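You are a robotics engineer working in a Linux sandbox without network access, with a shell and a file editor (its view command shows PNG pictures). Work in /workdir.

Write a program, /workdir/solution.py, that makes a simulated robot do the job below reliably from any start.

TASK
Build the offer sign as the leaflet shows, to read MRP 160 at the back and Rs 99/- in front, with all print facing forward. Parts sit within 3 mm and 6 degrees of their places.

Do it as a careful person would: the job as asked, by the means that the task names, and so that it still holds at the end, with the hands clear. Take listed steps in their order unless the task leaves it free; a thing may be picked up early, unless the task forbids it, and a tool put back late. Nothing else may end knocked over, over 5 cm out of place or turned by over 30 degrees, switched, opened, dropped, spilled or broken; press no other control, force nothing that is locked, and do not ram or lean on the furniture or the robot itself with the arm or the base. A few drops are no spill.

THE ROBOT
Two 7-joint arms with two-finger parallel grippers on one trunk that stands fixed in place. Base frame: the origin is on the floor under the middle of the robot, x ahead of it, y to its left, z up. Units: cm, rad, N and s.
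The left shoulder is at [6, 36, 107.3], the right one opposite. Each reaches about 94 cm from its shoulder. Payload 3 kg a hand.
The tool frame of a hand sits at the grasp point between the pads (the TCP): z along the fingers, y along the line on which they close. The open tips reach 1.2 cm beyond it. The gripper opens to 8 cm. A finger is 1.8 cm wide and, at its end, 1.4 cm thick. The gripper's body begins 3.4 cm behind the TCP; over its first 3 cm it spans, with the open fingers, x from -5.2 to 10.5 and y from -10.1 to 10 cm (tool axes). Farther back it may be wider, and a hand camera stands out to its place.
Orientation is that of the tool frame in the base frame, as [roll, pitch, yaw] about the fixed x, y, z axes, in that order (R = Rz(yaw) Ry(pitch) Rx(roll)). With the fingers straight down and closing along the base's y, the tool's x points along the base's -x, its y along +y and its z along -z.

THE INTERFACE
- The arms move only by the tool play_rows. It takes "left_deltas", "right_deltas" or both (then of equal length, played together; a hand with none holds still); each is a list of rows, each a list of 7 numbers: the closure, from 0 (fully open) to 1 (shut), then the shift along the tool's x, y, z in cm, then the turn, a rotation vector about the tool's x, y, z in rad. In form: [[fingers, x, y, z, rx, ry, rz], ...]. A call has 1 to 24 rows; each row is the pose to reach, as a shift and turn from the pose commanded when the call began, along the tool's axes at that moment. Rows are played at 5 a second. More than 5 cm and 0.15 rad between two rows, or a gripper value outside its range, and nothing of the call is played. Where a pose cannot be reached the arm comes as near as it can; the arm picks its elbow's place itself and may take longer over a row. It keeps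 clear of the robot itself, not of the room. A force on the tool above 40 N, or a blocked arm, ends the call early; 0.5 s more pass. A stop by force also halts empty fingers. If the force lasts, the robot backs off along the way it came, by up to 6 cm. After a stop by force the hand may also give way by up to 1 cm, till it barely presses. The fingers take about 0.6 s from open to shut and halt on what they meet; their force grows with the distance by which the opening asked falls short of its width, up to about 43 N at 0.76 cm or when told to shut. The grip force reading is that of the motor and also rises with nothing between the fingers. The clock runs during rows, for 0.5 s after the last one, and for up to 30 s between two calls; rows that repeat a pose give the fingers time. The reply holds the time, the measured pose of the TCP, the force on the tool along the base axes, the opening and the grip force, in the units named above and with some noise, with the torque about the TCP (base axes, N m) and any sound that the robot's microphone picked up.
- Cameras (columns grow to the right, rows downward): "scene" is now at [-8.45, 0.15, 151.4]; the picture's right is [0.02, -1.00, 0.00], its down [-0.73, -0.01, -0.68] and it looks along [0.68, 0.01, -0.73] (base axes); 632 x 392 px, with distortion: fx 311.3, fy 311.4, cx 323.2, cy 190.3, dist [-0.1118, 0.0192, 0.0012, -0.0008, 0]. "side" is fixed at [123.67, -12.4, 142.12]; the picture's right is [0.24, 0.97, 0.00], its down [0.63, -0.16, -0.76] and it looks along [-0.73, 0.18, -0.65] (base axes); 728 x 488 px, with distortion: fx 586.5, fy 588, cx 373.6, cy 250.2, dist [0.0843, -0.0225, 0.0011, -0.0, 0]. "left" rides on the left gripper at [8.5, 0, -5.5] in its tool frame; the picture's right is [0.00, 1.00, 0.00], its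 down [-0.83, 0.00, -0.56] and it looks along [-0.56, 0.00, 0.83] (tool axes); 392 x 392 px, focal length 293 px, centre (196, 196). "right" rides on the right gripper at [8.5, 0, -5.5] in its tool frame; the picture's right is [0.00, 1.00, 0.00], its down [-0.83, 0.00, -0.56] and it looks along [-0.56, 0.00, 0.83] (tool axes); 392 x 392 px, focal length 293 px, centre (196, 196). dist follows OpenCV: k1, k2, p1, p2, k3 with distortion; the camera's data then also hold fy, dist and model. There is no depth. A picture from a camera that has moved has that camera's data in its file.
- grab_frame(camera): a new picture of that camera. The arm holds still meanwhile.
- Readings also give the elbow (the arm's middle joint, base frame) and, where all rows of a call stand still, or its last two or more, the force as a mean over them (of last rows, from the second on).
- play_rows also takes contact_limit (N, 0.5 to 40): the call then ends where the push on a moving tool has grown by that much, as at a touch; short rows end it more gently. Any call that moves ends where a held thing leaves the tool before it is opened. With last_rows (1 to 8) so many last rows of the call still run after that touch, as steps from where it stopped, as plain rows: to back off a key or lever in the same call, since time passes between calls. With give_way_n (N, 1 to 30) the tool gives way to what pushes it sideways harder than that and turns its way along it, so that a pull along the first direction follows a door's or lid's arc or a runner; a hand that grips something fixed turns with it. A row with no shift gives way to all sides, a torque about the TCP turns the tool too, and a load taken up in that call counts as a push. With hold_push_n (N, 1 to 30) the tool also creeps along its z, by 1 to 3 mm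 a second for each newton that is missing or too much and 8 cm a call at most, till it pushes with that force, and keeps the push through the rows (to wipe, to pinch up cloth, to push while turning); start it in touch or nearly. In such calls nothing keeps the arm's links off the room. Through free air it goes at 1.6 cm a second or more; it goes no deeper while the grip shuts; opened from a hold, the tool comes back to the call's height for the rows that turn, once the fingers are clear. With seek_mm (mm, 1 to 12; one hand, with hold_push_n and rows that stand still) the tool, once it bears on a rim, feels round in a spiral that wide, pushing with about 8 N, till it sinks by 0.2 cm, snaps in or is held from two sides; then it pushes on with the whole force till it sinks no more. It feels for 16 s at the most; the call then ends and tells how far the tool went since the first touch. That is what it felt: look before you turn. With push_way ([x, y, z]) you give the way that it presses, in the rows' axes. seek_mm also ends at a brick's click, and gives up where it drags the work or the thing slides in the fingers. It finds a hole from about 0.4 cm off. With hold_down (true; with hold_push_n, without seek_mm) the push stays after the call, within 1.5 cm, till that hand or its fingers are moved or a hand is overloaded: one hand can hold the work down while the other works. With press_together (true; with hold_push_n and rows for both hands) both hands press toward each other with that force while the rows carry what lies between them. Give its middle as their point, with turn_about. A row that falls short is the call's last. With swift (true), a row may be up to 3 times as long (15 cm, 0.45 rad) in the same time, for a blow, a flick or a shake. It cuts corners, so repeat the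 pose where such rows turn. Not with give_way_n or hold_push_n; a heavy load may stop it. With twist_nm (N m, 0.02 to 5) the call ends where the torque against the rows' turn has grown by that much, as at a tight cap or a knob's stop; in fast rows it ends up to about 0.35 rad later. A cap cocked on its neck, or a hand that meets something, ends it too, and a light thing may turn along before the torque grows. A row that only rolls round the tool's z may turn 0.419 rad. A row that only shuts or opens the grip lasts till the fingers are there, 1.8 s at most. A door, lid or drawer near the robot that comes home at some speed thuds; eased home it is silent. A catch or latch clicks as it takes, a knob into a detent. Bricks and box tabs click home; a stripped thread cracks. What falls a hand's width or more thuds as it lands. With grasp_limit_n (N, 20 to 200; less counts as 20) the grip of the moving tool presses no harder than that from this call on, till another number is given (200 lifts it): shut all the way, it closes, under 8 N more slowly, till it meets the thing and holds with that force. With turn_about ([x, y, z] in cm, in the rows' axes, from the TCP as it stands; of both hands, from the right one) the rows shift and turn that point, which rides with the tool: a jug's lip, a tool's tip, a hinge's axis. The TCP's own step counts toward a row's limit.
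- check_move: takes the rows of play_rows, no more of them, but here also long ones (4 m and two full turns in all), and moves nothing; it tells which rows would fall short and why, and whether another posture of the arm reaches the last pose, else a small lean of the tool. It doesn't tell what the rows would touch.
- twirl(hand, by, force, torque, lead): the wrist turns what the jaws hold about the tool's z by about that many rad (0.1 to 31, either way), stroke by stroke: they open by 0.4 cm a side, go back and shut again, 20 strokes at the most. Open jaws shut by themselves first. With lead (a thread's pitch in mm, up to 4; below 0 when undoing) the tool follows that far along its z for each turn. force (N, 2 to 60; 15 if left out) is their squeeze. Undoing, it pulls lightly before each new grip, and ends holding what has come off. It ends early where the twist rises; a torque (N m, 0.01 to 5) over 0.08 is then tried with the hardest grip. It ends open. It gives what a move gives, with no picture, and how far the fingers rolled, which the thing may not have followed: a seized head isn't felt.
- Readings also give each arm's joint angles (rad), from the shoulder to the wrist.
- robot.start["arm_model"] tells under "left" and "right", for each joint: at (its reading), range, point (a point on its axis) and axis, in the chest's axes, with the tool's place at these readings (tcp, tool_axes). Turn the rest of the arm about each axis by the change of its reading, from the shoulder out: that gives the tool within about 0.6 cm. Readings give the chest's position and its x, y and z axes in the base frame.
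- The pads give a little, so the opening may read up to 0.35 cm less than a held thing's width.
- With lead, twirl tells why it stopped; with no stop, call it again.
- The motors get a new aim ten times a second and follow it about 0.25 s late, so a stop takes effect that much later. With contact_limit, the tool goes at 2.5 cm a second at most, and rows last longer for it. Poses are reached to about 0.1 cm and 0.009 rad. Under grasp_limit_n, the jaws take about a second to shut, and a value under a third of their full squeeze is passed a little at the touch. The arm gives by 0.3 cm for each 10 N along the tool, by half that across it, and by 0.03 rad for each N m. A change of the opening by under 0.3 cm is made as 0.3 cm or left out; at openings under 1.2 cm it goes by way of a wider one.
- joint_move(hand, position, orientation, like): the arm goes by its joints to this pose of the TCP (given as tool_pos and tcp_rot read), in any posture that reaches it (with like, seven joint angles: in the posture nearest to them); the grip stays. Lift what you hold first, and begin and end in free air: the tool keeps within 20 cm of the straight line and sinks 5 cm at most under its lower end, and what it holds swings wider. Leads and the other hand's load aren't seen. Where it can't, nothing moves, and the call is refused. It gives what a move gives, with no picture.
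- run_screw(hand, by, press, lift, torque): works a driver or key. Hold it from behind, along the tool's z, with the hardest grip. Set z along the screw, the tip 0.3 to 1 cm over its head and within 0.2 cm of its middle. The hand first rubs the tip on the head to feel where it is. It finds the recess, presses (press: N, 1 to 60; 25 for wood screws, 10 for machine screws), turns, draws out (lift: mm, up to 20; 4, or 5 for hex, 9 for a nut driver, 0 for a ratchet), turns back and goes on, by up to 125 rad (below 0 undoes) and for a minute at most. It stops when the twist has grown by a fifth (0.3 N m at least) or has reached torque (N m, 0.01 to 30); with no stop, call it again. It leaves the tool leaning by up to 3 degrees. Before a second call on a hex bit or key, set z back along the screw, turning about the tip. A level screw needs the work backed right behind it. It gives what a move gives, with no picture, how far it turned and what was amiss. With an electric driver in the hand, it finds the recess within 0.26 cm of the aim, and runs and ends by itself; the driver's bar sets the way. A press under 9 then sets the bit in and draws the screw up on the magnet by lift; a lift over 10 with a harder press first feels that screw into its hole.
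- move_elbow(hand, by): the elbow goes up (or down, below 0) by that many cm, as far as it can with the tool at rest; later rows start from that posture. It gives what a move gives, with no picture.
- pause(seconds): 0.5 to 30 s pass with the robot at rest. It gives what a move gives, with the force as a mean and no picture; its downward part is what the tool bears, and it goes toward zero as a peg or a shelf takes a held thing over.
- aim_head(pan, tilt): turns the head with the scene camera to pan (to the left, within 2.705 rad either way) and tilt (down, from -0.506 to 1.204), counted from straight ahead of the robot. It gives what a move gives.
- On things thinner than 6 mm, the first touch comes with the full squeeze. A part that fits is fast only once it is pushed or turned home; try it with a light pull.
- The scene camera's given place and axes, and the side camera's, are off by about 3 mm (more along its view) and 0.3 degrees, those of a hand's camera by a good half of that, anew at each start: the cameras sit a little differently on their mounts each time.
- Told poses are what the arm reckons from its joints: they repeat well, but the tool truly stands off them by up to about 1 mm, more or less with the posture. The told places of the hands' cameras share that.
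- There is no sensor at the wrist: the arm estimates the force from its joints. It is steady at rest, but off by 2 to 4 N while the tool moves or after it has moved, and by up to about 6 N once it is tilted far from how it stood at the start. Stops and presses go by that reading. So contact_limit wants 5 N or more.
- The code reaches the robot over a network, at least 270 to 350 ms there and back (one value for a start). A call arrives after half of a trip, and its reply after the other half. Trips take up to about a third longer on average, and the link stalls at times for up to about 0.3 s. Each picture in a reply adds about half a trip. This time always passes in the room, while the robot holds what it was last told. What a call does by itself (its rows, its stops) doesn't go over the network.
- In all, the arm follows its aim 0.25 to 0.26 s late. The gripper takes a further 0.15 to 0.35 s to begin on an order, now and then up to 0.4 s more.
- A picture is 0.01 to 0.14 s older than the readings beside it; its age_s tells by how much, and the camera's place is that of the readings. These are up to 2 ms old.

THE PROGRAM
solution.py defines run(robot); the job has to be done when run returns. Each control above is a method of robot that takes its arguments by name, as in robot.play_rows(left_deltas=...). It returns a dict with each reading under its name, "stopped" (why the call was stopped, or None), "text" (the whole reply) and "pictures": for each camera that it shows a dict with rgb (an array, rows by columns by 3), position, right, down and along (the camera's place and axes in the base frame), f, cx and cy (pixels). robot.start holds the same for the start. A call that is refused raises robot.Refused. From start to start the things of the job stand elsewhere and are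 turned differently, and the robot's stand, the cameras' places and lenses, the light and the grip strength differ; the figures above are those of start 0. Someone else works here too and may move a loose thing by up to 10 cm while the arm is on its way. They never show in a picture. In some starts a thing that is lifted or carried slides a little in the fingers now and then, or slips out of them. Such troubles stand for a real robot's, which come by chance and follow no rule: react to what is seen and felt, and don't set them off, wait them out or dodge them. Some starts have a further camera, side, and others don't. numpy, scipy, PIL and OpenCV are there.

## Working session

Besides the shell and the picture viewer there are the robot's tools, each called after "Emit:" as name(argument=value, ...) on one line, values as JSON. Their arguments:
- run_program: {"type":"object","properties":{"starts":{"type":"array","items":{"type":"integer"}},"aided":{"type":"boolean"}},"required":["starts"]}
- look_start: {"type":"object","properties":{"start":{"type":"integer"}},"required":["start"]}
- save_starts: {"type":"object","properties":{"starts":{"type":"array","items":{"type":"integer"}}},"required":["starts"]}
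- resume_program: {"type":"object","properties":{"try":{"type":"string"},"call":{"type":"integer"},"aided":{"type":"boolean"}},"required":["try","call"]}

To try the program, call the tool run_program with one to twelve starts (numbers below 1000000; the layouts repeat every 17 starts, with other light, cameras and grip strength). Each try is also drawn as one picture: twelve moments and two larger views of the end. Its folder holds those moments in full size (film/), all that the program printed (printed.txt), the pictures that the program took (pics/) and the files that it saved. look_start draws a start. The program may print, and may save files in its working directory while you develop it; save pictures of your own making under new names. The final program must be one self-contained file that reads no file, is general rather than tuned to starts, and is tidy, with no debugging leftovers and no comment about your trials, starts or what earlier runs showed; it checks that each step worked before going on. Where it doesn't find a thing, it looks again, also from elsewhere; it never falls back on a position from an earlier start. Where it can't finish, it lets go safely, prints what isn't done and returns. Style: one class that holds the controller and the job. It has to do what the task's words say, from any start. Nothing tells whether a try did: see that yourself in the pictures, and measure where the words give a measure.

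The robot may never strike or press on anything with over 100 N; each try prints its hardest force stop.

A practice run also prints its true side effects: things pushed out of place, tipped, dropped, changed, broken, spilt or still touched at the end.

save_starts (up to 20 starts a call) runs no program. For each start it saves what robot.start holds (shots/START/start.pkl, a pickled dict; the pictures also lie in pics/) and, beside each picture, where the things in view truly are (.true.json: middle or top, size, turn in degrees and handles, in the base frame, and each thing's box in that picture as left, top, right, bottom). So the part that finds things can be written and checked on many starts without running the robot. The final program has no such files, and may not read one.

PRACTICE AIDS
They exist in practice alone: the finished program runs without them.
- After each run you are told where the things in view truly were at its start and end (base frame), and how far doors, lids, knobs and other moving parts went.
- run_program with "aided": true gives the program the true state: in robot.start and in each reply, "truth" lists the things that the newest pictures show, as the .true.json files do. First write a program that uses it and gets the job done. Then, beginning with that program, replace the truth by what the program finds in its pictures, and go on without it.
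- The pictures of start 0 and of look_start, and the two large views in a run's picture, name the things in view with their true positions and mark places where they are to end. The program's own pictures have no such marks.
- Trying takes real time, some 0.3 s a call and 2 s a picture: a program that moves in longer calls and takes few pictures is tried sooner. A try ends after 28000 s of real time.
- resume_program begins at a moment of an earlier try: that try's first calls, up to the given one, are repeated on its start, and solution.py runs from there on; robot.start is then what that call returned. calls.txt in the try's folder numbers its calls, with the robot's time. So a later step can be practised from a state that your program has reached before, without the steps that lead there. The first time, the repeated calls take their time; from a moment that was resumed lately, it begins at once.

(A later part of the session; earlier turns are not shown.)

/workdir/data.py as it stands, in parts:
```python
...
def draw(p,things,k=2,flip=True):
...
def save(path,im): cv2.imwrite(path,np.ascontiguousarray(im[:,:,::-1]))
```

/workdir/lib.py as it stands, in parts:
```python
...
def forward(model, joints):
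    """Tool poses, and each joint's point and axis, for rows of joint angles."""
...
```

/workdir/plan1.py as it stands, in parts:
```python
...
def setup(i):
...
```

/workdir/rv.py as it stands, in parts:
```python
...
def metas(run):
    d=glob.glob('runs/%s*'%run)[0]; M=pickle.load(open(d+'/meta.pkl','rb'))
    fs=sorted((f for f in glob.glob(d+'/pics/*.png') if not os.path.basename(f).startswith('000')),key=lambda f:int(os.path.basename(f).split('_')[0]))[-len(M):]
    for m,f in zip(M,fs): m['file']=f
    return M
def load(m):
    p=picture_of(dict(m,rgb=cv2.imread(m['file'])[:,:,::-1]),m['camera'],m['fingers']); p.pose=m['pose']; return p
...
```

```bash
cd /workdir; grep -E 'MOVE|blocked|inserted' runs/015_start26/log.txt | sed -E 's/ +/ /g' | cut -c1-70 | paste -sd' ' | fold -w 400; sed -n '/MOVE post/,$p' runs/015_start26/log.txt | grep -v ' \. ' | cut -c1-150 | head -42; echo; sed -n '/MOVE post/,$p' runs/015_start17/log.txt | grep -v ' \. ' | grep -v '^ *[0-9.]*     ' | cut -c1-150 | head -50
```

```text
 102.3 MOVE MRP left to slot w2.80 cost 1.3 lean 0->0  122.3 MOVE MRP left to slot w2.82 cost 0.3 lean 2->2  132.0 inserted [-0.04 -0.03 -0.09] [-0.10]  135.9 MOVE 1 left to slot w1.80 cost 1.4 lean 0->0  163.4 blocked [0.14 0.03 0.76]  167.8 inserted [0.33 -0.05 -0.31] [-0.10]  171.7 MOVE 6 left to slot w1.80 cost 3.4 lean 20->20  185.2 MOVE 6 left to slot w1.80 cost 0.8 lean 19->18  196.9 insert
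ed [0.09 -0.05 -0.07] [-0.10]  200.8 MOVE 0 left to slot w1.80 cost 2.0 lean 0->0  228.0 blocked [-0.07 -0.07 0.68]  246.0 inserted [-0.10 0.02 -0.13] [-0.10]  250.1 MOVE Rs right to slot w2.80 cost 4.8 lean 10->10  283.1 inserted [-0.02 0.05 0.30] [0.30]  287.2 MOVE 9 right to slot w2.80 cost 3.5 lean 0->0  314.3 blocked [-0.05 0.08 0.91]  319.0 inserted [-0.15 0.09 -0.01] [-0.10]  323.1 MOVE 9 l
eft to slot w2.80 cost 3.6 lean 0->0  354.7 blocked [-0.01 -0.09 0.72]  359.0 inserted [-0.14 -0.13 -0.28] [-0.10]  363.1 MOVE /- left to slot w2.80 cost 2.9 lean 0->0  374.8 MOVE /- left to slot w2.80 cost 0.9 lean 2->2  384.6 inserted [-0.09 -0.18 -0.07] [-0.10]  388.4 MOVE post left to slot w1.20 cost 0.5 lean 0->0  416.6 inserted [0.06 -0.08 -0.10] [-0.10]  420.3 MOVE post left to slot w1.20 c
ost 0.5 lean 0->0  440.4 MOVE post left to slot w1.20 cost 0.0 lean 1->1  452.3 inserted [0.00 0.03 -0.13] [-0.10]  456.1 MOVE BLEACH right to slot w2.40 cost 1.4 lean 0->0  489.1 inserted [0.02 -0.01 -0.07] [-0.10]
 388.4 MOVE post left to slot w1.20 cost 0.5 lean 0->0
 392.8   confirm post q[0.82] moved [-0.15 0.13 -0.00][-0.0 -0.0 -0.0] err [-0.12 0.10 0.15] yaw 179.9 tilt 0.0/0
 395.9   confirm post q[0.82] moved [-0.03 0.01 -0.00][-0.0 -0.0 -0.0] err [-0.15 0.11 0.15] yaw 179.9 tilt 0.0/0
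 398.1   confirm post q[0.77] moved [0.01 0.02 -0.00][-0.0 -0.0 0.0] err [-0.14 0.13 0.15] yaw 179.9 tilt 0.0/0
 402.2   hold post q[0.88 0.80 0.70 0.63 0.85] moved [-0.13 -0.15 0.02][-1.5 0.4 -0.0] err [-0.12 -0.03 0.06] yaw -179.0 tilt 1.6/0
 409.2   hold post q[0.48 0.45 0.65 0.55 0.49] moved [0.23 -0.18 -0.42][-1.9 -3.4 0.0] err [0.33 -0.11 -0.38] yaw -179.0 tilt 3.9/2
 409.2   base  q[0.65] moved [-0.28 0.05 -0.00][0.0 0.0 -0.4] err [-0.11 -0.03 0.17] yaw -0.3 tilt 0.2/0
 411.4   hold post q[0.79 0.69 0.71 0.80 0.68] moved [-0.25 0.00 -0.69][0.4 1.6 0.0] err [0.05 -0.14 -1.03] yaw -178.3 tilt 1.3/2
 411.4   base  q[0.66] moved [-0.25 0.03 0.00][-0.0 0.0 -0.5] err [-0.08 -0.05 0.17] yaw -0.5 tilt 0.2/0
 416.6   inserted [0.06 -0.08 -0.10] [-0.10]
 420.3   base  q[0.84] moved [-0.27 0.04 0.00][-0.0 0.0 -0.4] err [-0.10 -0.04 0.17] yaw -0.4 tilt 0.2/0
 420.3   sits post q[0.86] moved [-0.02 -0.05 -0.10][-0.1 0.1 0.0] err [-0.10 -0.12 0.13] yaw -147.3 tilt 0.1/0
 420.3 MOVE post left to slot w1.20 cost 0.5 lean 0->0
 431.0   confirm post q[0.80] moved [-0.18 0.13 -0.00][-0.0 -0.0 -0.0] err [-0.15 0.11 0.14] yaw 179.9 tilt 0.0/0
 434.1   confirm post q[0.82] moved [-0.02 0.04 -0.00][-0.0 -0.0 -0.0] err [-0.17 0.15 0.14] yaw 179.9 tilt 0.0/0
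 436.4   confirm post q[0.82] moved [-0.04 0.05 -0.00][-0.0 -0.0 -0.0] err [-0.21 0.20 0.14] yaw 179.9 tilt 0.0/0
 440.4   hold post q[0.78 0.68 0.81 0.81 0.85] moved [-0.10 -0.16 -1.28][-0.7 0.3 -0.0] err [-0.15 -0.09 -1.11] yaw -179.1 tilt 0.7/0
 440.4 MOVE post left to slot w1.20 cost 0.0 lean 1->1
 444.9   hold post q[0.71 0.62 0.67 0.58 0.69] moved [-0.08 -0.11 0.02][-0.4 0.6 0.0] err [-0.06 -0.04 -1.11] yaw -178.9 tilt 0.3/1
 444.9   base  q[0.88] moved [-0.37 0.09 -0.01][0.0 -0.0 -0.1] err [-0.21 0.00 0.17] yaw -0.1 tilt 0.2/0
 447.1   hold post q[0.80 0.81 0.71 0.69 0.73] moved [0.19 0.01 0.03][0.3 -2.9 -0.0] err [0.08 -0.08 -1.13] yaw -179.3 tilt 2.9/1
 447.1   base  q[0.83] moved [-0.38 0.05 0.00][0.0 -0.0 -0.1] err [-0.21 -0.04 0.17] yaw -0.1 tilt 0.2/0
 452.3   inserted [0.00 0.03 -0.13] [-0.10]
 456.1   base  q[0.78] moved [-0.35 0.03 -0.01][0.0 -0.0 0.0] err [-0.18 -0.06 0.16] yaw 0.0 tilt 0.2/0
 456.1   sits post q[0.85] moved [0.00 0.05 -0.22][-0.2 0.1 -0.0] err [-0.19 -0.07 0.02] yaw -178.0 tilt 0.0/0
 456.1 MOVE BLEACH right to slot w2.40 cost 1.4 lean 0->0
 470.7   confirm BLEACH q[0.99] moved [-0.05 0.01 -0.01][-0.0 -0.0 0.3] err [-0.13 0.00 0.18] yaw 0.3 tilt 0.1/0
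 473.7   confirm BLEACH q[1.00] moved [-0.05 -0.00 -0.01][0.0 -0.0 -0.0] err [-0.17 -0.00 0.18] yaw 0.3 tilt 0.1/0
 475.9   confirm BLEACH q[1.00] moved [0.03 -0.02 -0.01][0.0 -0.0 0.1] err [-0.14 -0.02 0.17] yaw 0.3 tilt 0.1/0
 479.5   hold BLEACH q[1.00] moved [-0.02 -0.00 -0.01][0.0 -0.1 0.1] err [-0.11 -0.03 0.05] yaw 0.5 tilt 0.1/0
 482.9   hold BLEACH q[1.00] moved [-0.01 -0.02 -0.04][0.0 -0.1 0.0] err [-0.06 0.02 0.08] yaw -0.0 tilt 0.2/0
 482.9   base  q[0.91] moved [-0.20 0.18 -0.01][0.0 0.0 0.3] err [-0.03 0.10 0.16] yaw 0.3 tilt 0.2/0
 485.0   hold BLEACH q[1.00] moved [-0.00 0.01 -0.01][-0.0 0.1 -0.0] err [-0.14 -0.02 0.05] yaw -0.0 tilt 0.2/0
 485.0   base  q[0.86] moved [-0.22 0.16 -0.01][0.0 0.0 0.3] err [-0.05 0.08 0.16] yaw 0.3 tilt 0.2/0
 489.1   inserted [0.02 -0.01 -0.07] [-0.10]
 493.0   base  q[0.96] moved [-0.19 0.18 -0.01][0.0 0.0 0.3] err [-0.02 0.09 0.16] yaw 0.3 tilt 0.2/0
 493.0   sits BLEACH q[1.00] moved [0.01 -0.02 -0.08][0.1 -0.2 0.2] err [-0.04 -0.02 0.10] yaw 0.5 tilt 0.4/0
 496.8 END

 412.9 MOVE post left to slot w1.20 cost 0.5 lean 0->0
 417.5   confirm post q[0.89] moved [0.05 0.02 -0.00][-0.0 0.0 0.0] err [0.03 -0.04 0.17] yaw 180.0 tilt 0.0/0
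 420.5   confirm post q[0.91] moved [-0.01 0.00 -0.00][-0.0 -0.0 0.0] err [0.03 -0.04 0.17] yaw 180.0 tilt 0.0/0
 422.7   confirm post q[0.84] moved [0.03 0.01 -0.00][-0.0 -0.0 -0.0] err [0.06 -0.02 0.17] yaw 180.0 tilt 0.0/0
 426.7   hold post q[0.84 0.71 0.80 0.78 0.81] moved [0.04 -0.08 0.01][-0.9 -0.1 0.0] err [0.07 -0.21 0.23] yaw 180.0 tilt 1.1/0
 431.6   hold post q[0.91] moved [0.08 -0.08 0.02][-0.7 -1.2 -0.0] err [-0.05 -0.16 0.25] yaw 180.0 tilt 1.4/1
 431.6   base  q[0.82] moved [-0.10 -0.03 -0.01][0.0 -0.0 -0.3] err [0.03 -0.15 0.12] yaw -0.7 tilt 0.2/0
 433.7   hold post q[0.88 0.76 0.77 0.74 0.71] moved [0.00 -0.01 0.02][-0.1 -0.2 -0.0] err [-0.11 -0.15 0.23] yaw -179.9 tilt 0.3/1
 433.7   base  q[0.92] moved [-0.10 -0.09 -0.02][0.0 -0.0 -0.2] err [0.02 -0.20 0.12] yaw -0.7 tilt 0.2/0
 438.8   inserted [0.00 -0.01 0.12] [-0.10]
 442.9   base  q[0.88] moved [-0.12 -0.03 -0.01][0.0 -0.0 -0.2] err [-0.00 -0.14 0.12] yaw -0.7 tilt 0.2/0
 442.9   sits post q[0.74] moved [-0.02 -0.00 0.29][-0.0 -0.2 0.0] err [0.03 -0.17 0.47] yaw 165.3 tilt 0.3/0
 442.9 SETBACK the post post does not sit in its place <- build:1488 assemble:1478 carry_out:1443 put:1431
 500.1   sits MRP q[0.81] moved [0.08 -0.08 -0.01][0.3 0.2 0.1] err [0.05 -0.14 0.15] yaw 0.7 tilt 0.4/0
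 500.1   sits 1 q[0.91] moved [0.05 -0.02 0.00][0.1 0.1 -0.4] err [-0.01 0.01 0.16] yaw 0.2 tilt 0.3/0
 500.1   sits 6 q[0.91] moved [0.02 -0.01 0.03][0.1 0.1 -0.2] err [0.03 0.01 0.17] yaw -0.7 tilt 0.2/0
 500.1   sits 0 q[0.92] moved [0.05 0.07 0.03][0.0 0.5 -0.1] err [0.02 -0.02 0.18] yaw -0.6 tilt 0.4/0
 500.1   sits Rs q[0.75] moved [0.10 0.05 -0.01][-0.1 0.4 0.2] err [0.01 -0.13 0.14] yaw -0.3 tilt 0.3/0
 500.1   sits 9 q[0.84] moved [0.12 0.11 0.04][-0.0 0.5 0.4] err [-0.00 -0.08 0.19] yaw -0.0 tilt 0.4/0
 500.1   sits 9 q[0.83] moved [0.11 0.07 0.04][0.1 0.2 0.3] err [0.06 -0.02 0.18] yaw -0.2 tilt 0.2/0
 500.1   sits /- q[0.84] moved [0.12 0.11 0.03][-0.2 0.2 0.2] err [0.04 0.00 0.16] yaw -0.2 tilt 0.1/0
 500.1 SURVEY table 74.13 left[-0.06 -0.04 -0.00][-0.1 -0.0 0.0] right[0.07 0.06 0.01][-0.1 0.0 0.1]
 500.1 MOVE post left to slot w1.20 cost 1.6 lean 0->0
 520.8   confirm post q[0.86] moved [0.01 -0.13 -0.00][0.0 -0.0 -0.0] err [-0.00 -0.29 0.23] yaw 179.9 tilt 0.0/0
 524.5   confirm post q[0.86] moved [-0.01 -0.10 -0.00][0.0 -0.0 -0.0] err [-0.01 -0.38 0.22] yaw 179.9 tilt 0.0/0
 526.7   confirm post q[0.82] moved [-0.02 0.02 -0.00][0.0 0.0 0.0] err [-0.03 -0.36 0.22] yaw 179.9 tilt 0.0/0
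 530.8   hold post q[0.85 0.81 0.82 0.84 0.74] moved [0.06 0.14 0.05][1.4 -0.3 0.0] err [-0.02 -0.22 0.12] yaw 179.9 tilt 1.4/1
 536.9   hold post q[0.71 0.64 0.65 0.63 0.66] moved [-0.01 -0.06 0.00][-0.3 -0.1 -0.0] err [-0.38 0.35 0.21] yaw 178.8 tilt 0.7/6
 536.9   base  q[0.88] moved [0.06 -0.18 -0.01][0.0 -0.0 0.1] err [0.11 -0.23 0.14] yaw -0.3 tilt 0.2/0
 539.1   hold post q[0.81 0.75 0.83 0.75 0.78] moved [-0.11 0.14 -0.38][2.1 1.7 0.0] err [-0.58 0.52 -0.21] yaw 179.7 tilt 2.7/6
 539.1   base  q[0.91] moved [0.06 -0.17 -0.01][0.0 -0.0 0.1] err [0.11 -0.23 0.14] yaw -0.4 tilt 0.2/0
 542.9   blocked [0.06 -0.09 2.63]
 560.3   inserted [-0.20 -0.16 2.37] [-0.10]
 561.6   hold post q[0.55 0.54 0.51 0.43 0.37] moved [-0.01 0.01 -0.02][0.0 -0.0 -0.0] err [-0.94 0.94 -0.35] yaw -177.3 tilt 0.2/16
 561.6   base  q[0.88] moved [0.07 -0.17 -0.01][0.0 -0.0 0.1] err [0.12 -0.23 0.14] yaw -0.3 tilt 0.2/0
 563.3   hold post q[0.62 0.64 0.63 0.62 0.52] moved [-0.18 0.26 0.36][4.3 3.2 0.0] err [-1.08 1.20 0.01] yaw -177.3 tilt 5.4/16
 563.3   base  q[0.94] moved [0.06 -0.15 -0.01][0.0 -0.0 0.1] err [0.10 -0.20 0.14] yaw -0.4 tilt 0.2/0
 567.2   blocked [0.03 0.01 2.45]
 576.0   inserted [0.31 -0.07 1.91] [-0.10]
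 577.4   hold post q[0.78 0.70 0.68 0.70 0.76] moved [-0.09 -0.05 -0.00][-0.1 0.4 -0.0] err [-1.48 1.52 -0.46] yaw -174.6 tilt 0.6/30
 577.4   base  q[0.95] moved [0.06 -0.15 -0.01][0.0 -0.0 0.1] err [0.11 -0.21 0.14] yaw -0.4 tilt 0.2/0
 579.1   hold post q[0.83 0.78 0.78 0.85 0.75] moved [0.05 -0.09 -0.57][-0.3 -0.1 -0.0] err [-1.30 1.51 -1.12] yaw -175.1 tilt 0.5/30
 579.1   base  q[0.80] moved [0.07 -0.16 -0.01][-0.0 -0.0 0.1] err [0.12 -0.21 0.14] yaw -0.4 tilt 0.2/0
 583.8   blocked [0.02 -0.02 1.36]
 594.1   inserted [0.48 -0.32 1.08] [-0.10]
 595.5 SETBACK the post post does not go in <- build:1488 assemble:1478 carry_out:1443 put:1422 insert:1403
 597.8   hold post q[0.78 0.60 0.59 0.56 0.60] moved [-0.01 -0.00 -0.01][-0.1 0.1 -0.0] err [0.45 -0.55 1.24] yaw 167.8 tilt 0.5/2
 605.1   confirm post q[0.24] moved [0.07 0.05 0.00][0.0 -0.0 0.0] err [2.57 -1.95 4.28] yaw -103.4 tilt 0.0/90
 605.1 SETBACK the post post is not where it should be <- build:1486 free_hand:1457 put:1427 confirm:1320
 657.2   sits MRP q[0.77] moved [0.07 -0.10 -0.03][-0.1 0.0 -0.2] err [0.04 -0.16 0.15] yaw 0.3 tilt 0.0/0
```

```bash
cd /workdir && L=runs/015_start17/log.txt; awk '$1>=500 && $1<=543' $L | grep -vE 'cand|sits|picture| block | base ' | cut -c1-170; echo; grep -B7 'SETBACK the left' $L | grep -E 'play|joint|SETB' | cut -c1-190 | head -40
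```

```text
 500.1   . play r 14  [36.00 -14.39 100.18] o7.98 g0 F[0 -1 1] q[0.4 -0.4 0.2 2.7 -0.0 1.0 -0.9]  
 500.1 SURVEY table 74.13 left[-0.06 -0.04 -0.00][-0.1 -0.0 0.0] right[0.07 0.06 0.01][-0.1 0.0 0.1]
 500.1     leaflet  None [63.2 36.4 87.4] err [0.46 -0.11 0.08] yaw 0.0 tilt 0.0/0
 500.1     holder  None [81.1 14.8 75.7] err [0.05 -0.16 0.20] yaw -0.1 tilt 0.0/0
 500.1     header green BLEACH [52.4 21.4 77.3] err [0.03 -0.22 0.19] yaw 0.5 tilt 0.1/0
 500.1     post grey post [83.4 14.0 79.5] err [-0.02 -0.16 0.23] yaw 179.9 tilt 0.0/0
 500.1 MOVE post left to slot w1.20 cost 1.6 lean 0->0
 516.5   . play r 14  [34.03 -39.93 112.03] o7.98 g0 F[-0 0 -2] q[-0.1 -0.9 0.0 2.7 0.0 1.3 -0.1]  
 520.8   . play l 15  [83.47 14.10 89.38] o2.60 g0 F[0 -1 -2] q[0.3 1.2 0.0 0.6 -0.0 1.3 1.6]  
 520.8   confirm post q[0.86] moved [0.01 -0.13 -0.00][0.0 -0.0 -0.0] err [-0.00 -0.29 0.23] yaw 179.9 tilt 0.0/0
 524.5   . play l 5 {'contact_limit': 8} [83.47 13.95 85.43] o2.60 g0 F[0 -1 0] q[0.3 1.2 0.0 0.6 -0.0 1.3 1.6]  
 524.5   confirm post q[0.86] moved [-0.01 -0.10 -0.00][0.0 -0.0 -0.0] err [-0.01 -0.38 0.22] yaw 179.9 tilt 0.0/0
 526.7   . play l 3 {'contact_limit': 8} [83.40 13.85 83.37] o2.60 g0 F[0 -2 -0] q[0.3 1.3 0.0 0.6 -0.0 1.2 1.6]  
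 526.7   confirm post q[0.82] moved [-0.02 0.02 -0.00][0.0 0.0 0.0] err [-0.03 -0.36 0.22] yaw 179.9 tilt 0.0/0
 529.1   . play l 3  [83.40 13.85 83.38] o1.09 g30 F[0 -2 -0] q[0.3 1.3 0.0 0.6 -0.0 1.2 1.6]  
 530.8   . play l 4  [83.42 13.86 86.82] o1.09 g30 F[-0 -2 -2] q[0.3 1.2 0.0 0.6 -0.0 1.3 1.6]  
 530.8   hold post q[0.85 0.81 0.82 0.84 0.74] moved [0.06 0.14 0.05][1.4 -0.3 0.0] err [-0.02 -0.22 0.12] yaw 179.9 tilt 1.4/1
 535.7   . play l 17  [64.42 10.66 90.50] o1.09 g30 F[-0 -1 -0] q[0.1 0.5 0.4 1.9 -0.2 0.9 -0.1]  
 536.9   . play l 2  [62.09 10.26 90.81] o1.12 g30 F[5 -3 -1] q[0.0 0.4 0.4 1.9 -0.3 0.8 -0.3]  
 536.9   hold post q[0.71 0.64 0.65 0.63 0.66] moved [-0.01 -0.06 0.00][-0.3 -0.1 -0.0] err [-0.38 0.35 0.21] yaw 178.8 tilt 0.7/6
 539.1   . play l 2 {'contact_limit': 10} [62.13 10.05 89.07] o1.09 g30 F[2 -4 1] q[0.1 0.5 0.4 1.9 -0.3 0.8 -0.3]  
 539.1   hold post q[0.81 0.75 0.83 0.75 0.78] moved [-0.11 0.14 -0.38][2.1 1.7 0.0] err [-0.58 0.52 -0.21] yaw 179.7 tilt 2.7/6
 540.8   . play l 1 {'contact_limit': 10} [62.10 10.19 89.36] o1.09 g30 F[1 -4 -1] q[0.0 0.5 0.4 2.0 -0.3 0.8 -0.3]  
 542.9   . play l 12 {'contact_limit': 10} [62.16 10.05 88.52] o1.09 g30 F[1 -2 -0] q[0.0 0.5 0.4 2.0 -0.3 0.7 -0.3] stopped in row 6 (left hand): the force on the tool c
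 542.9   blocked [0.06 -0.09 2.63]

 692.6   . play r 7  [50.44 -12.04 98.17] o7.98 g0 F[1 -1 0] q[0.1 -0.1 0.4 2.4 -0.1 0.6 -2.6]  
 696.9   . play r 14  [40.02 -14.44 98.12] o7.98 g0 F[2 -1 -1] q[0.0 -0.3 0.6 2.6 0.0 0.9 -1.0]  
 701.1   . play r 14  [33.94 -39.98 111.96] o7.98 g0 F[0 -0 -1] q[-0.4 -0.9 0.2 2.7 0.2 1.4 -0.3]  
 703.2   . play l 14  [30.85 34.65 116.89] o8.01 g0 F[0 -2 -1] q[0.4 -1.0 -0.2 2.6 -0.2 1.6 0.2] stopped in row 3 (left hand): the arm was blocked; the commanded pose  
 703.2 SETBACK the left arm was stopped: stopped in row 3 (left hand): the arm was blocked; the commanded pose is now the measured one <- build:1487 survey:1022 look_around:1005 view_from:10
 850.5   . play l 7  [82.46 12.02 102.19] o8.01 g0 F[-0 -0 0] q[0.4 0.8 -0.1 1.0 0.1 1.2 -2.9]  
 854.7   . play l 14  [78.01 14.49 102.22] o8.01 g0 F[1 -2 -1] q[0.6 0.8 -0.4 1.0 0.2 1.4 -1.3]  
 858.9   . play l 14  [71.50 9.97 102.21] o8.01 g0 F[-1 -2 0] q[0.8 0.7 -0.6 1.2 0.5 1.5 0.2]  
 862.1   . play l 12  [44.38 26.75 112.21] o8.01 g0 F[-1 -2 -0] q[1.0 -0.6 -0.6 2.4 -0.3 1.3 0.5] stopped in row 10 (left hand): the force on the tool passed its limit  
 862.1 SETBACK the left arm was stopped: stopped in row 10 (left hand): the force on the tool passed its limit at 40 N (the readings are from after the stop); the commanded pose is now the m
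 863.6   . play l 3  [44.34 26.74 112.24] o8.01 g0 F[-0 -2 -0] q[1.0 -0.6 -0.6 2.4 -0.3 1.3 0.5]  
 864.9   . play l 14  [44.12 26.21 112.06] o8.01 g0 F[0 -0 0] q[1.0 -0.6 -0.6 2.4 -0.3 1.3 0.5] stopped in row 2 (left hand): the arm was blocked; the commanded pose  
 864.9 SETBACK the left arm was stopped: stopped in row 2 (left hand): the arm was blocked; the commanded pose is now the measured one <- build:1487 survey:1022 look_around:1005 view_from:10
1150.0   . play l 7  [78.52 12.07 107.29] o8.01 g0 F[1 -3 -0] q[0.4 0.6 -0.2 1.2 0.0 1.2 -2.8]  
1154.2   . play l 14  [73.95 14.51 107.15] o8.01 g0 F[1 -2 1] q[0.7 0.6 -0.5 1.2 0.1 1.4 -1.3]  
1158.4   . play l 14  [67.49 9.98 107.16] o8.01 g0 F[-1 -2 -1] q[0.8 0.6 -0.6 1.4 0.4 1.5 0.2]  
1163.5   . play l 11  [42.73 26.47 113.45] o8.01 g0 F[0 -1 1] q[0.9 -0.6 -0.5 2.4 -0.3 1.4 0.5] stopped in row 9 (left hand): the arm was blocked; the commanded pose  
1163.5 SETBACK the left arm was stopped: stopped in row 9 (left hand): the arm was blocked; the commanded pose is now the measured one <- build:1487 survey:1022 look_around:1005 view_from:10
1180.0   . play l 7  [82.55 15.97 100.18] o8.01 g0 F[0 -2 0] q[0.3 0.8 -0.0 1.1 -0.0 1.1 -2.9]  
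1184.2   . play l 14  [78.01 18.41 100.28] o8.01 g0 F[-0 -1 0] q[0.5 0.7 -0.3 1.2 0.1 1.3 -1.3]  
1188.5   . play l 14  [71.50 14.02 100.20] o8.01 g0 F[-0 -1 0] q[0.7 0.7 -0.5 1.3 0.3 1.4 0.1]  
1192.8   . play l 12  [41.39 29.81 112.75] o8.01 g0 F[-0 -3 -0] q[0.7 -0.7 -0.4 2.5 -0.3 1.3 0.4] stopped in row 11 (left hand): the arm was blocked (forearm on somethi 
1192.8 SETBACK the left arm was stopped: stopped in row 11 (left hand): the arm was blocked (forearm on something outside); the commanded pose is now the measured one <- build:1487 survey:10
```

```bash
cd /workdir && cat > t9.py <<'E'
from plan1 import *
B=setup(0); m=B.models['left']; print(m.points,m.axes,m.at,m.chest)
for q in ([0.4,-1.0,-0.2,2.6,-0.2,1.6,0.2],[1.0,-0.6,-0.6,2.4,-0.3,1.3,0.5],[0.9,-0.6,-0.5,2.4,-0.3,1.4,0.5],[0.7,-0.7,-0.4,2.5,-0.3,1.3,0.4],[-0.1,-1.0,0.1,2.6,0.0,1.6,-0.1]):
    T,P,A=forward(m,np.array([q])); print(T[0,:3,3],'j3',P[0,2],'elbow',P[0,3],'wrist',P[0,4])
E
python t9.py; grep -E 'play l|joint_move l' runs/015_start17/log.txt | awk '$1>640 && $1<720' | cut -c1-120
```

```text
[[ 6.   36.    0.  ]
 [ 6.   36.    0.  ]
 [-6.08 37.38 29.17]
 [ 1.26 35.29 32.3 ]
 [37.62 26.57 20.3 ]
 [37.62 26.57 20.3 ]
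 [46.21 24.65  9.6 ]] [[ 0.    0.   -1.  ]
 [ 0.11  0.99  0.  ]
 [ 0.38 -0.04 -0.92]
 [ 0.25  0.97  0.06]
 [-0.85  0.19  0.5 ]
 [ 0.22  0.98  0.  ]
 [-0.   -0.    1.  ]] [ 0.11 -0.39  0.15  2.48  0.07  1.05  0.22] [  0.01  -0.   107.31]
[ 30.84  34.62 116.63] j3 [-18.48  46.36 124.39] elbow [-13.81  46.17 131.18] wrist [ 23.57  36.15 137.87]
[ 43.72  24.25 112.47] j3 [ -3.63  51.02 133.39] elbow [  3.33  48.8  137.23] wrist [ 37.26  29.41 133.39]
[ 41.87  25.85 113.06] j3 [ -5.08  49.98 133.39] elbow [  1.74  47.76 137.47] wrist [ 36.15  29.07 134.58]
[ 41.43  29.11 113.58] j3 [ -9.56  49.12 131.48] elbow [ -3.04  47.83 136.37] wrist [ 33.05  32.49 134.18]
[ 30.12  36.27 117.19] j3 [-20.45  33.35 124.39] elbow [-15.95  32.98 131.29] wrist [ 22.67  34.15 138.31]
 703.2   . play l 14  [30.85 34.65 116.89] o8.01 g0 F[0 -2 -1] q[0.4 -1.0 -0.2 2.6 -0.2 1.6 0.2] stopped in row 3 (left 
 704.7   . play l 3  [30.84 34.66 116.90] o8.01 g0 F[0 -2 -1] q[0.4 -1.0 -0.2 2.6 -0.2 1.6 0.2]  
 709.6   . play l 18  [39.96 12.51 105.17] o8.01 g0 F[-0 0 -0] q[0.9 -0.3 -0.3 2.5 -0.2 1.1 -0.8]  
 714.0   . play l 14  [50.47 14.05 105.16] o8.01 g0 F[0 -2 0] q[1.1 -0.2 -0.6 2.4 -0.3 0.8 -2.5]  
 717.5   . play l 7  [80.47 14.01 105.28] o8.01 g0 F[1 -1 -0] q[0.7 0.8 -0.6 1.1 0.4 1.2 -3.0]  
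```

View /workdir/runs/015_start17/film.png

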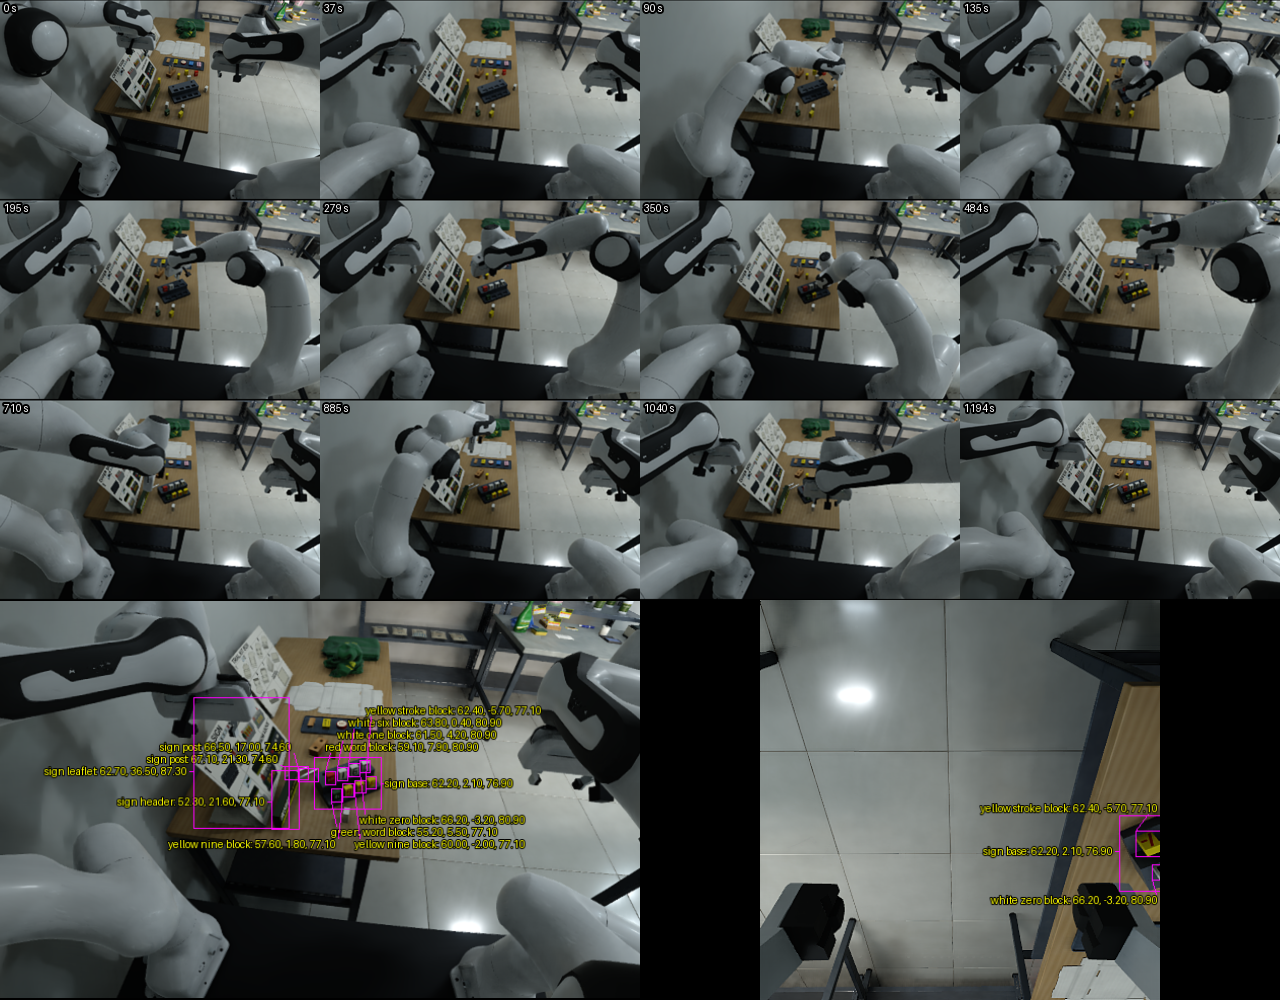

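```bash
cd /workdir && for r in 015_start26 015_start17; do sed -n '/MOVE post/,$p' runs/$r/log.txt | grep picture | head -8 | awk '{printf "%s ",$4}'; echo; done; python - <<'E'
from rv import *
ims=[]
for run,ks in (('015_start26',None),('015_start17',None)):
    M=metas(run); ks=[k for k,m in enumerate(M) if m['held'] and m['held'][0]=='post'][:3]; ks=[ks[0]-1]+ks+[ks[-1]+1]
    row=[]
    for k in ks:
        im=draw(load(M[k]),[],3); row.append(im[:750,438:738])
    ims.append(np.hstack(row))
save('v/a.png',cv2.resize(np.vstack(ims),None,fx=.8,fy=.8,interpolation=cv2.INTER_AREA))
E
```

```text
72 73 74 75 76 77 78 79 
78 79 80 81 82 83 84 85 
```

View /workdir/v/a.png

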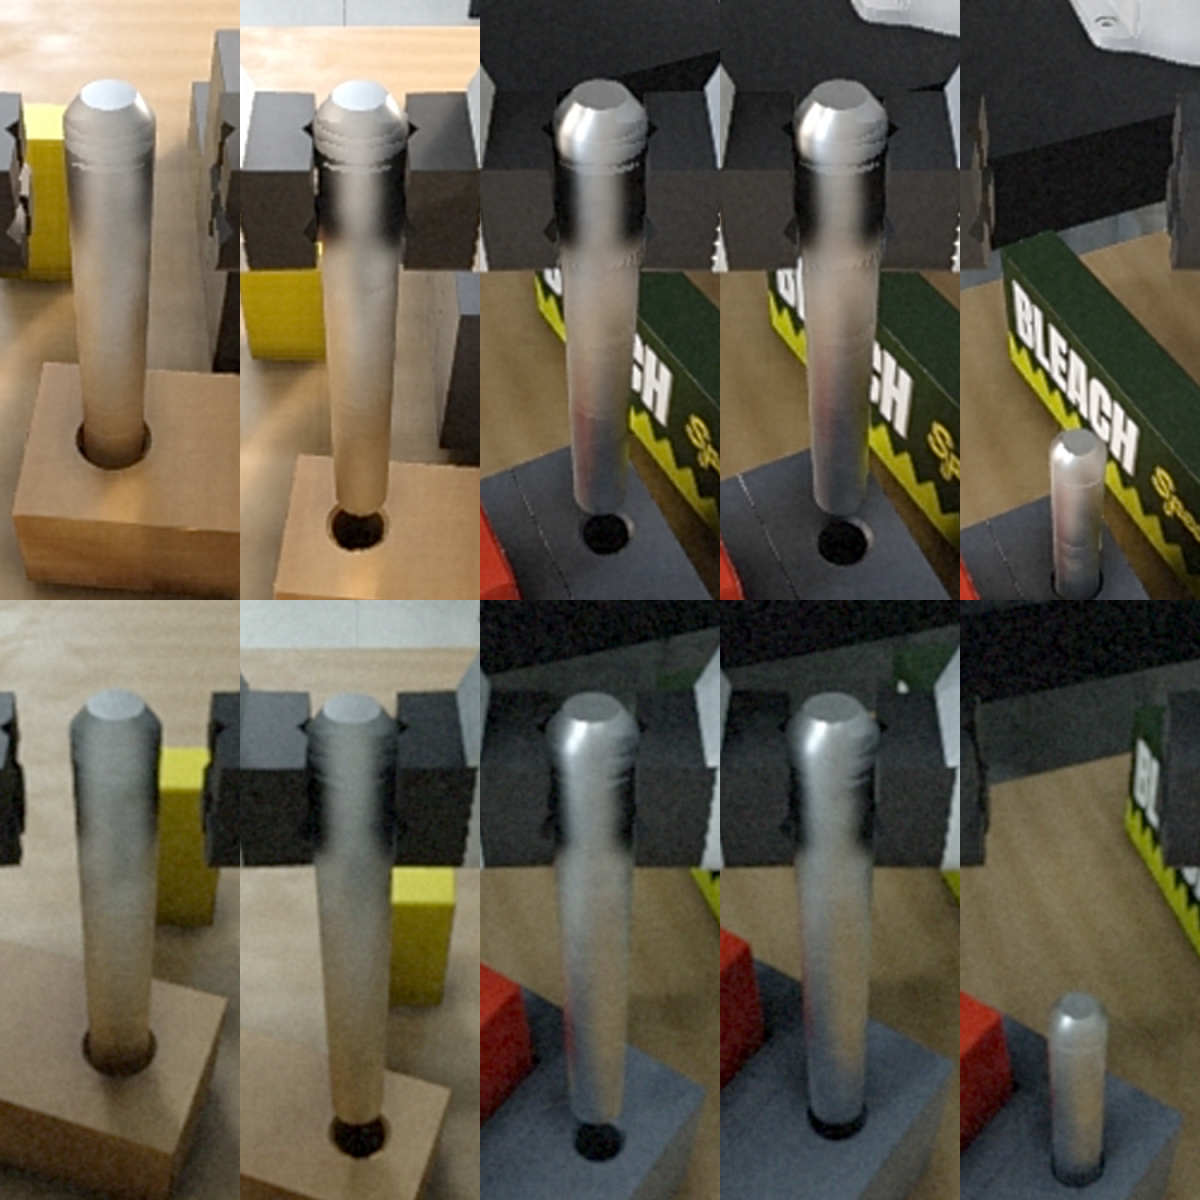

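```bash
cd /workdir && ls && wc -l src/*.py
```

```text
__pycache__
build.py
col.pkl
colplot.py
colstat.py
cover.py
data.py
dev.py
diag.py
diag2.py
e1.py
e2.py
exph.py
faces.pkl
faces.py
found.pkl
glyph.pkl
kin.py
kin2.py
lib.py
mkexp.py
mont.py
p1.txt
p2.txt
pics
plan1.py
runs
rv.py
sheet.py
shots
show.py
sm.sh
solution.py
src
start0
t1.py
t2.py
t3.py
t4.py
t5.py
t6.py
t7.py
t8.py
t9.py
top.py
tt.py
up.py
v
worlds.pkl
worlds.py
   87 src/a_geom.py
  119 src/b_shapes.py
  390 src/c_vision.py
  156 src/d_arm.py
  419 src/e_job.py
  140 src/f_plan.py
  194 src/g_hand.py
   80 src/z_dev.py
 1585 total
```

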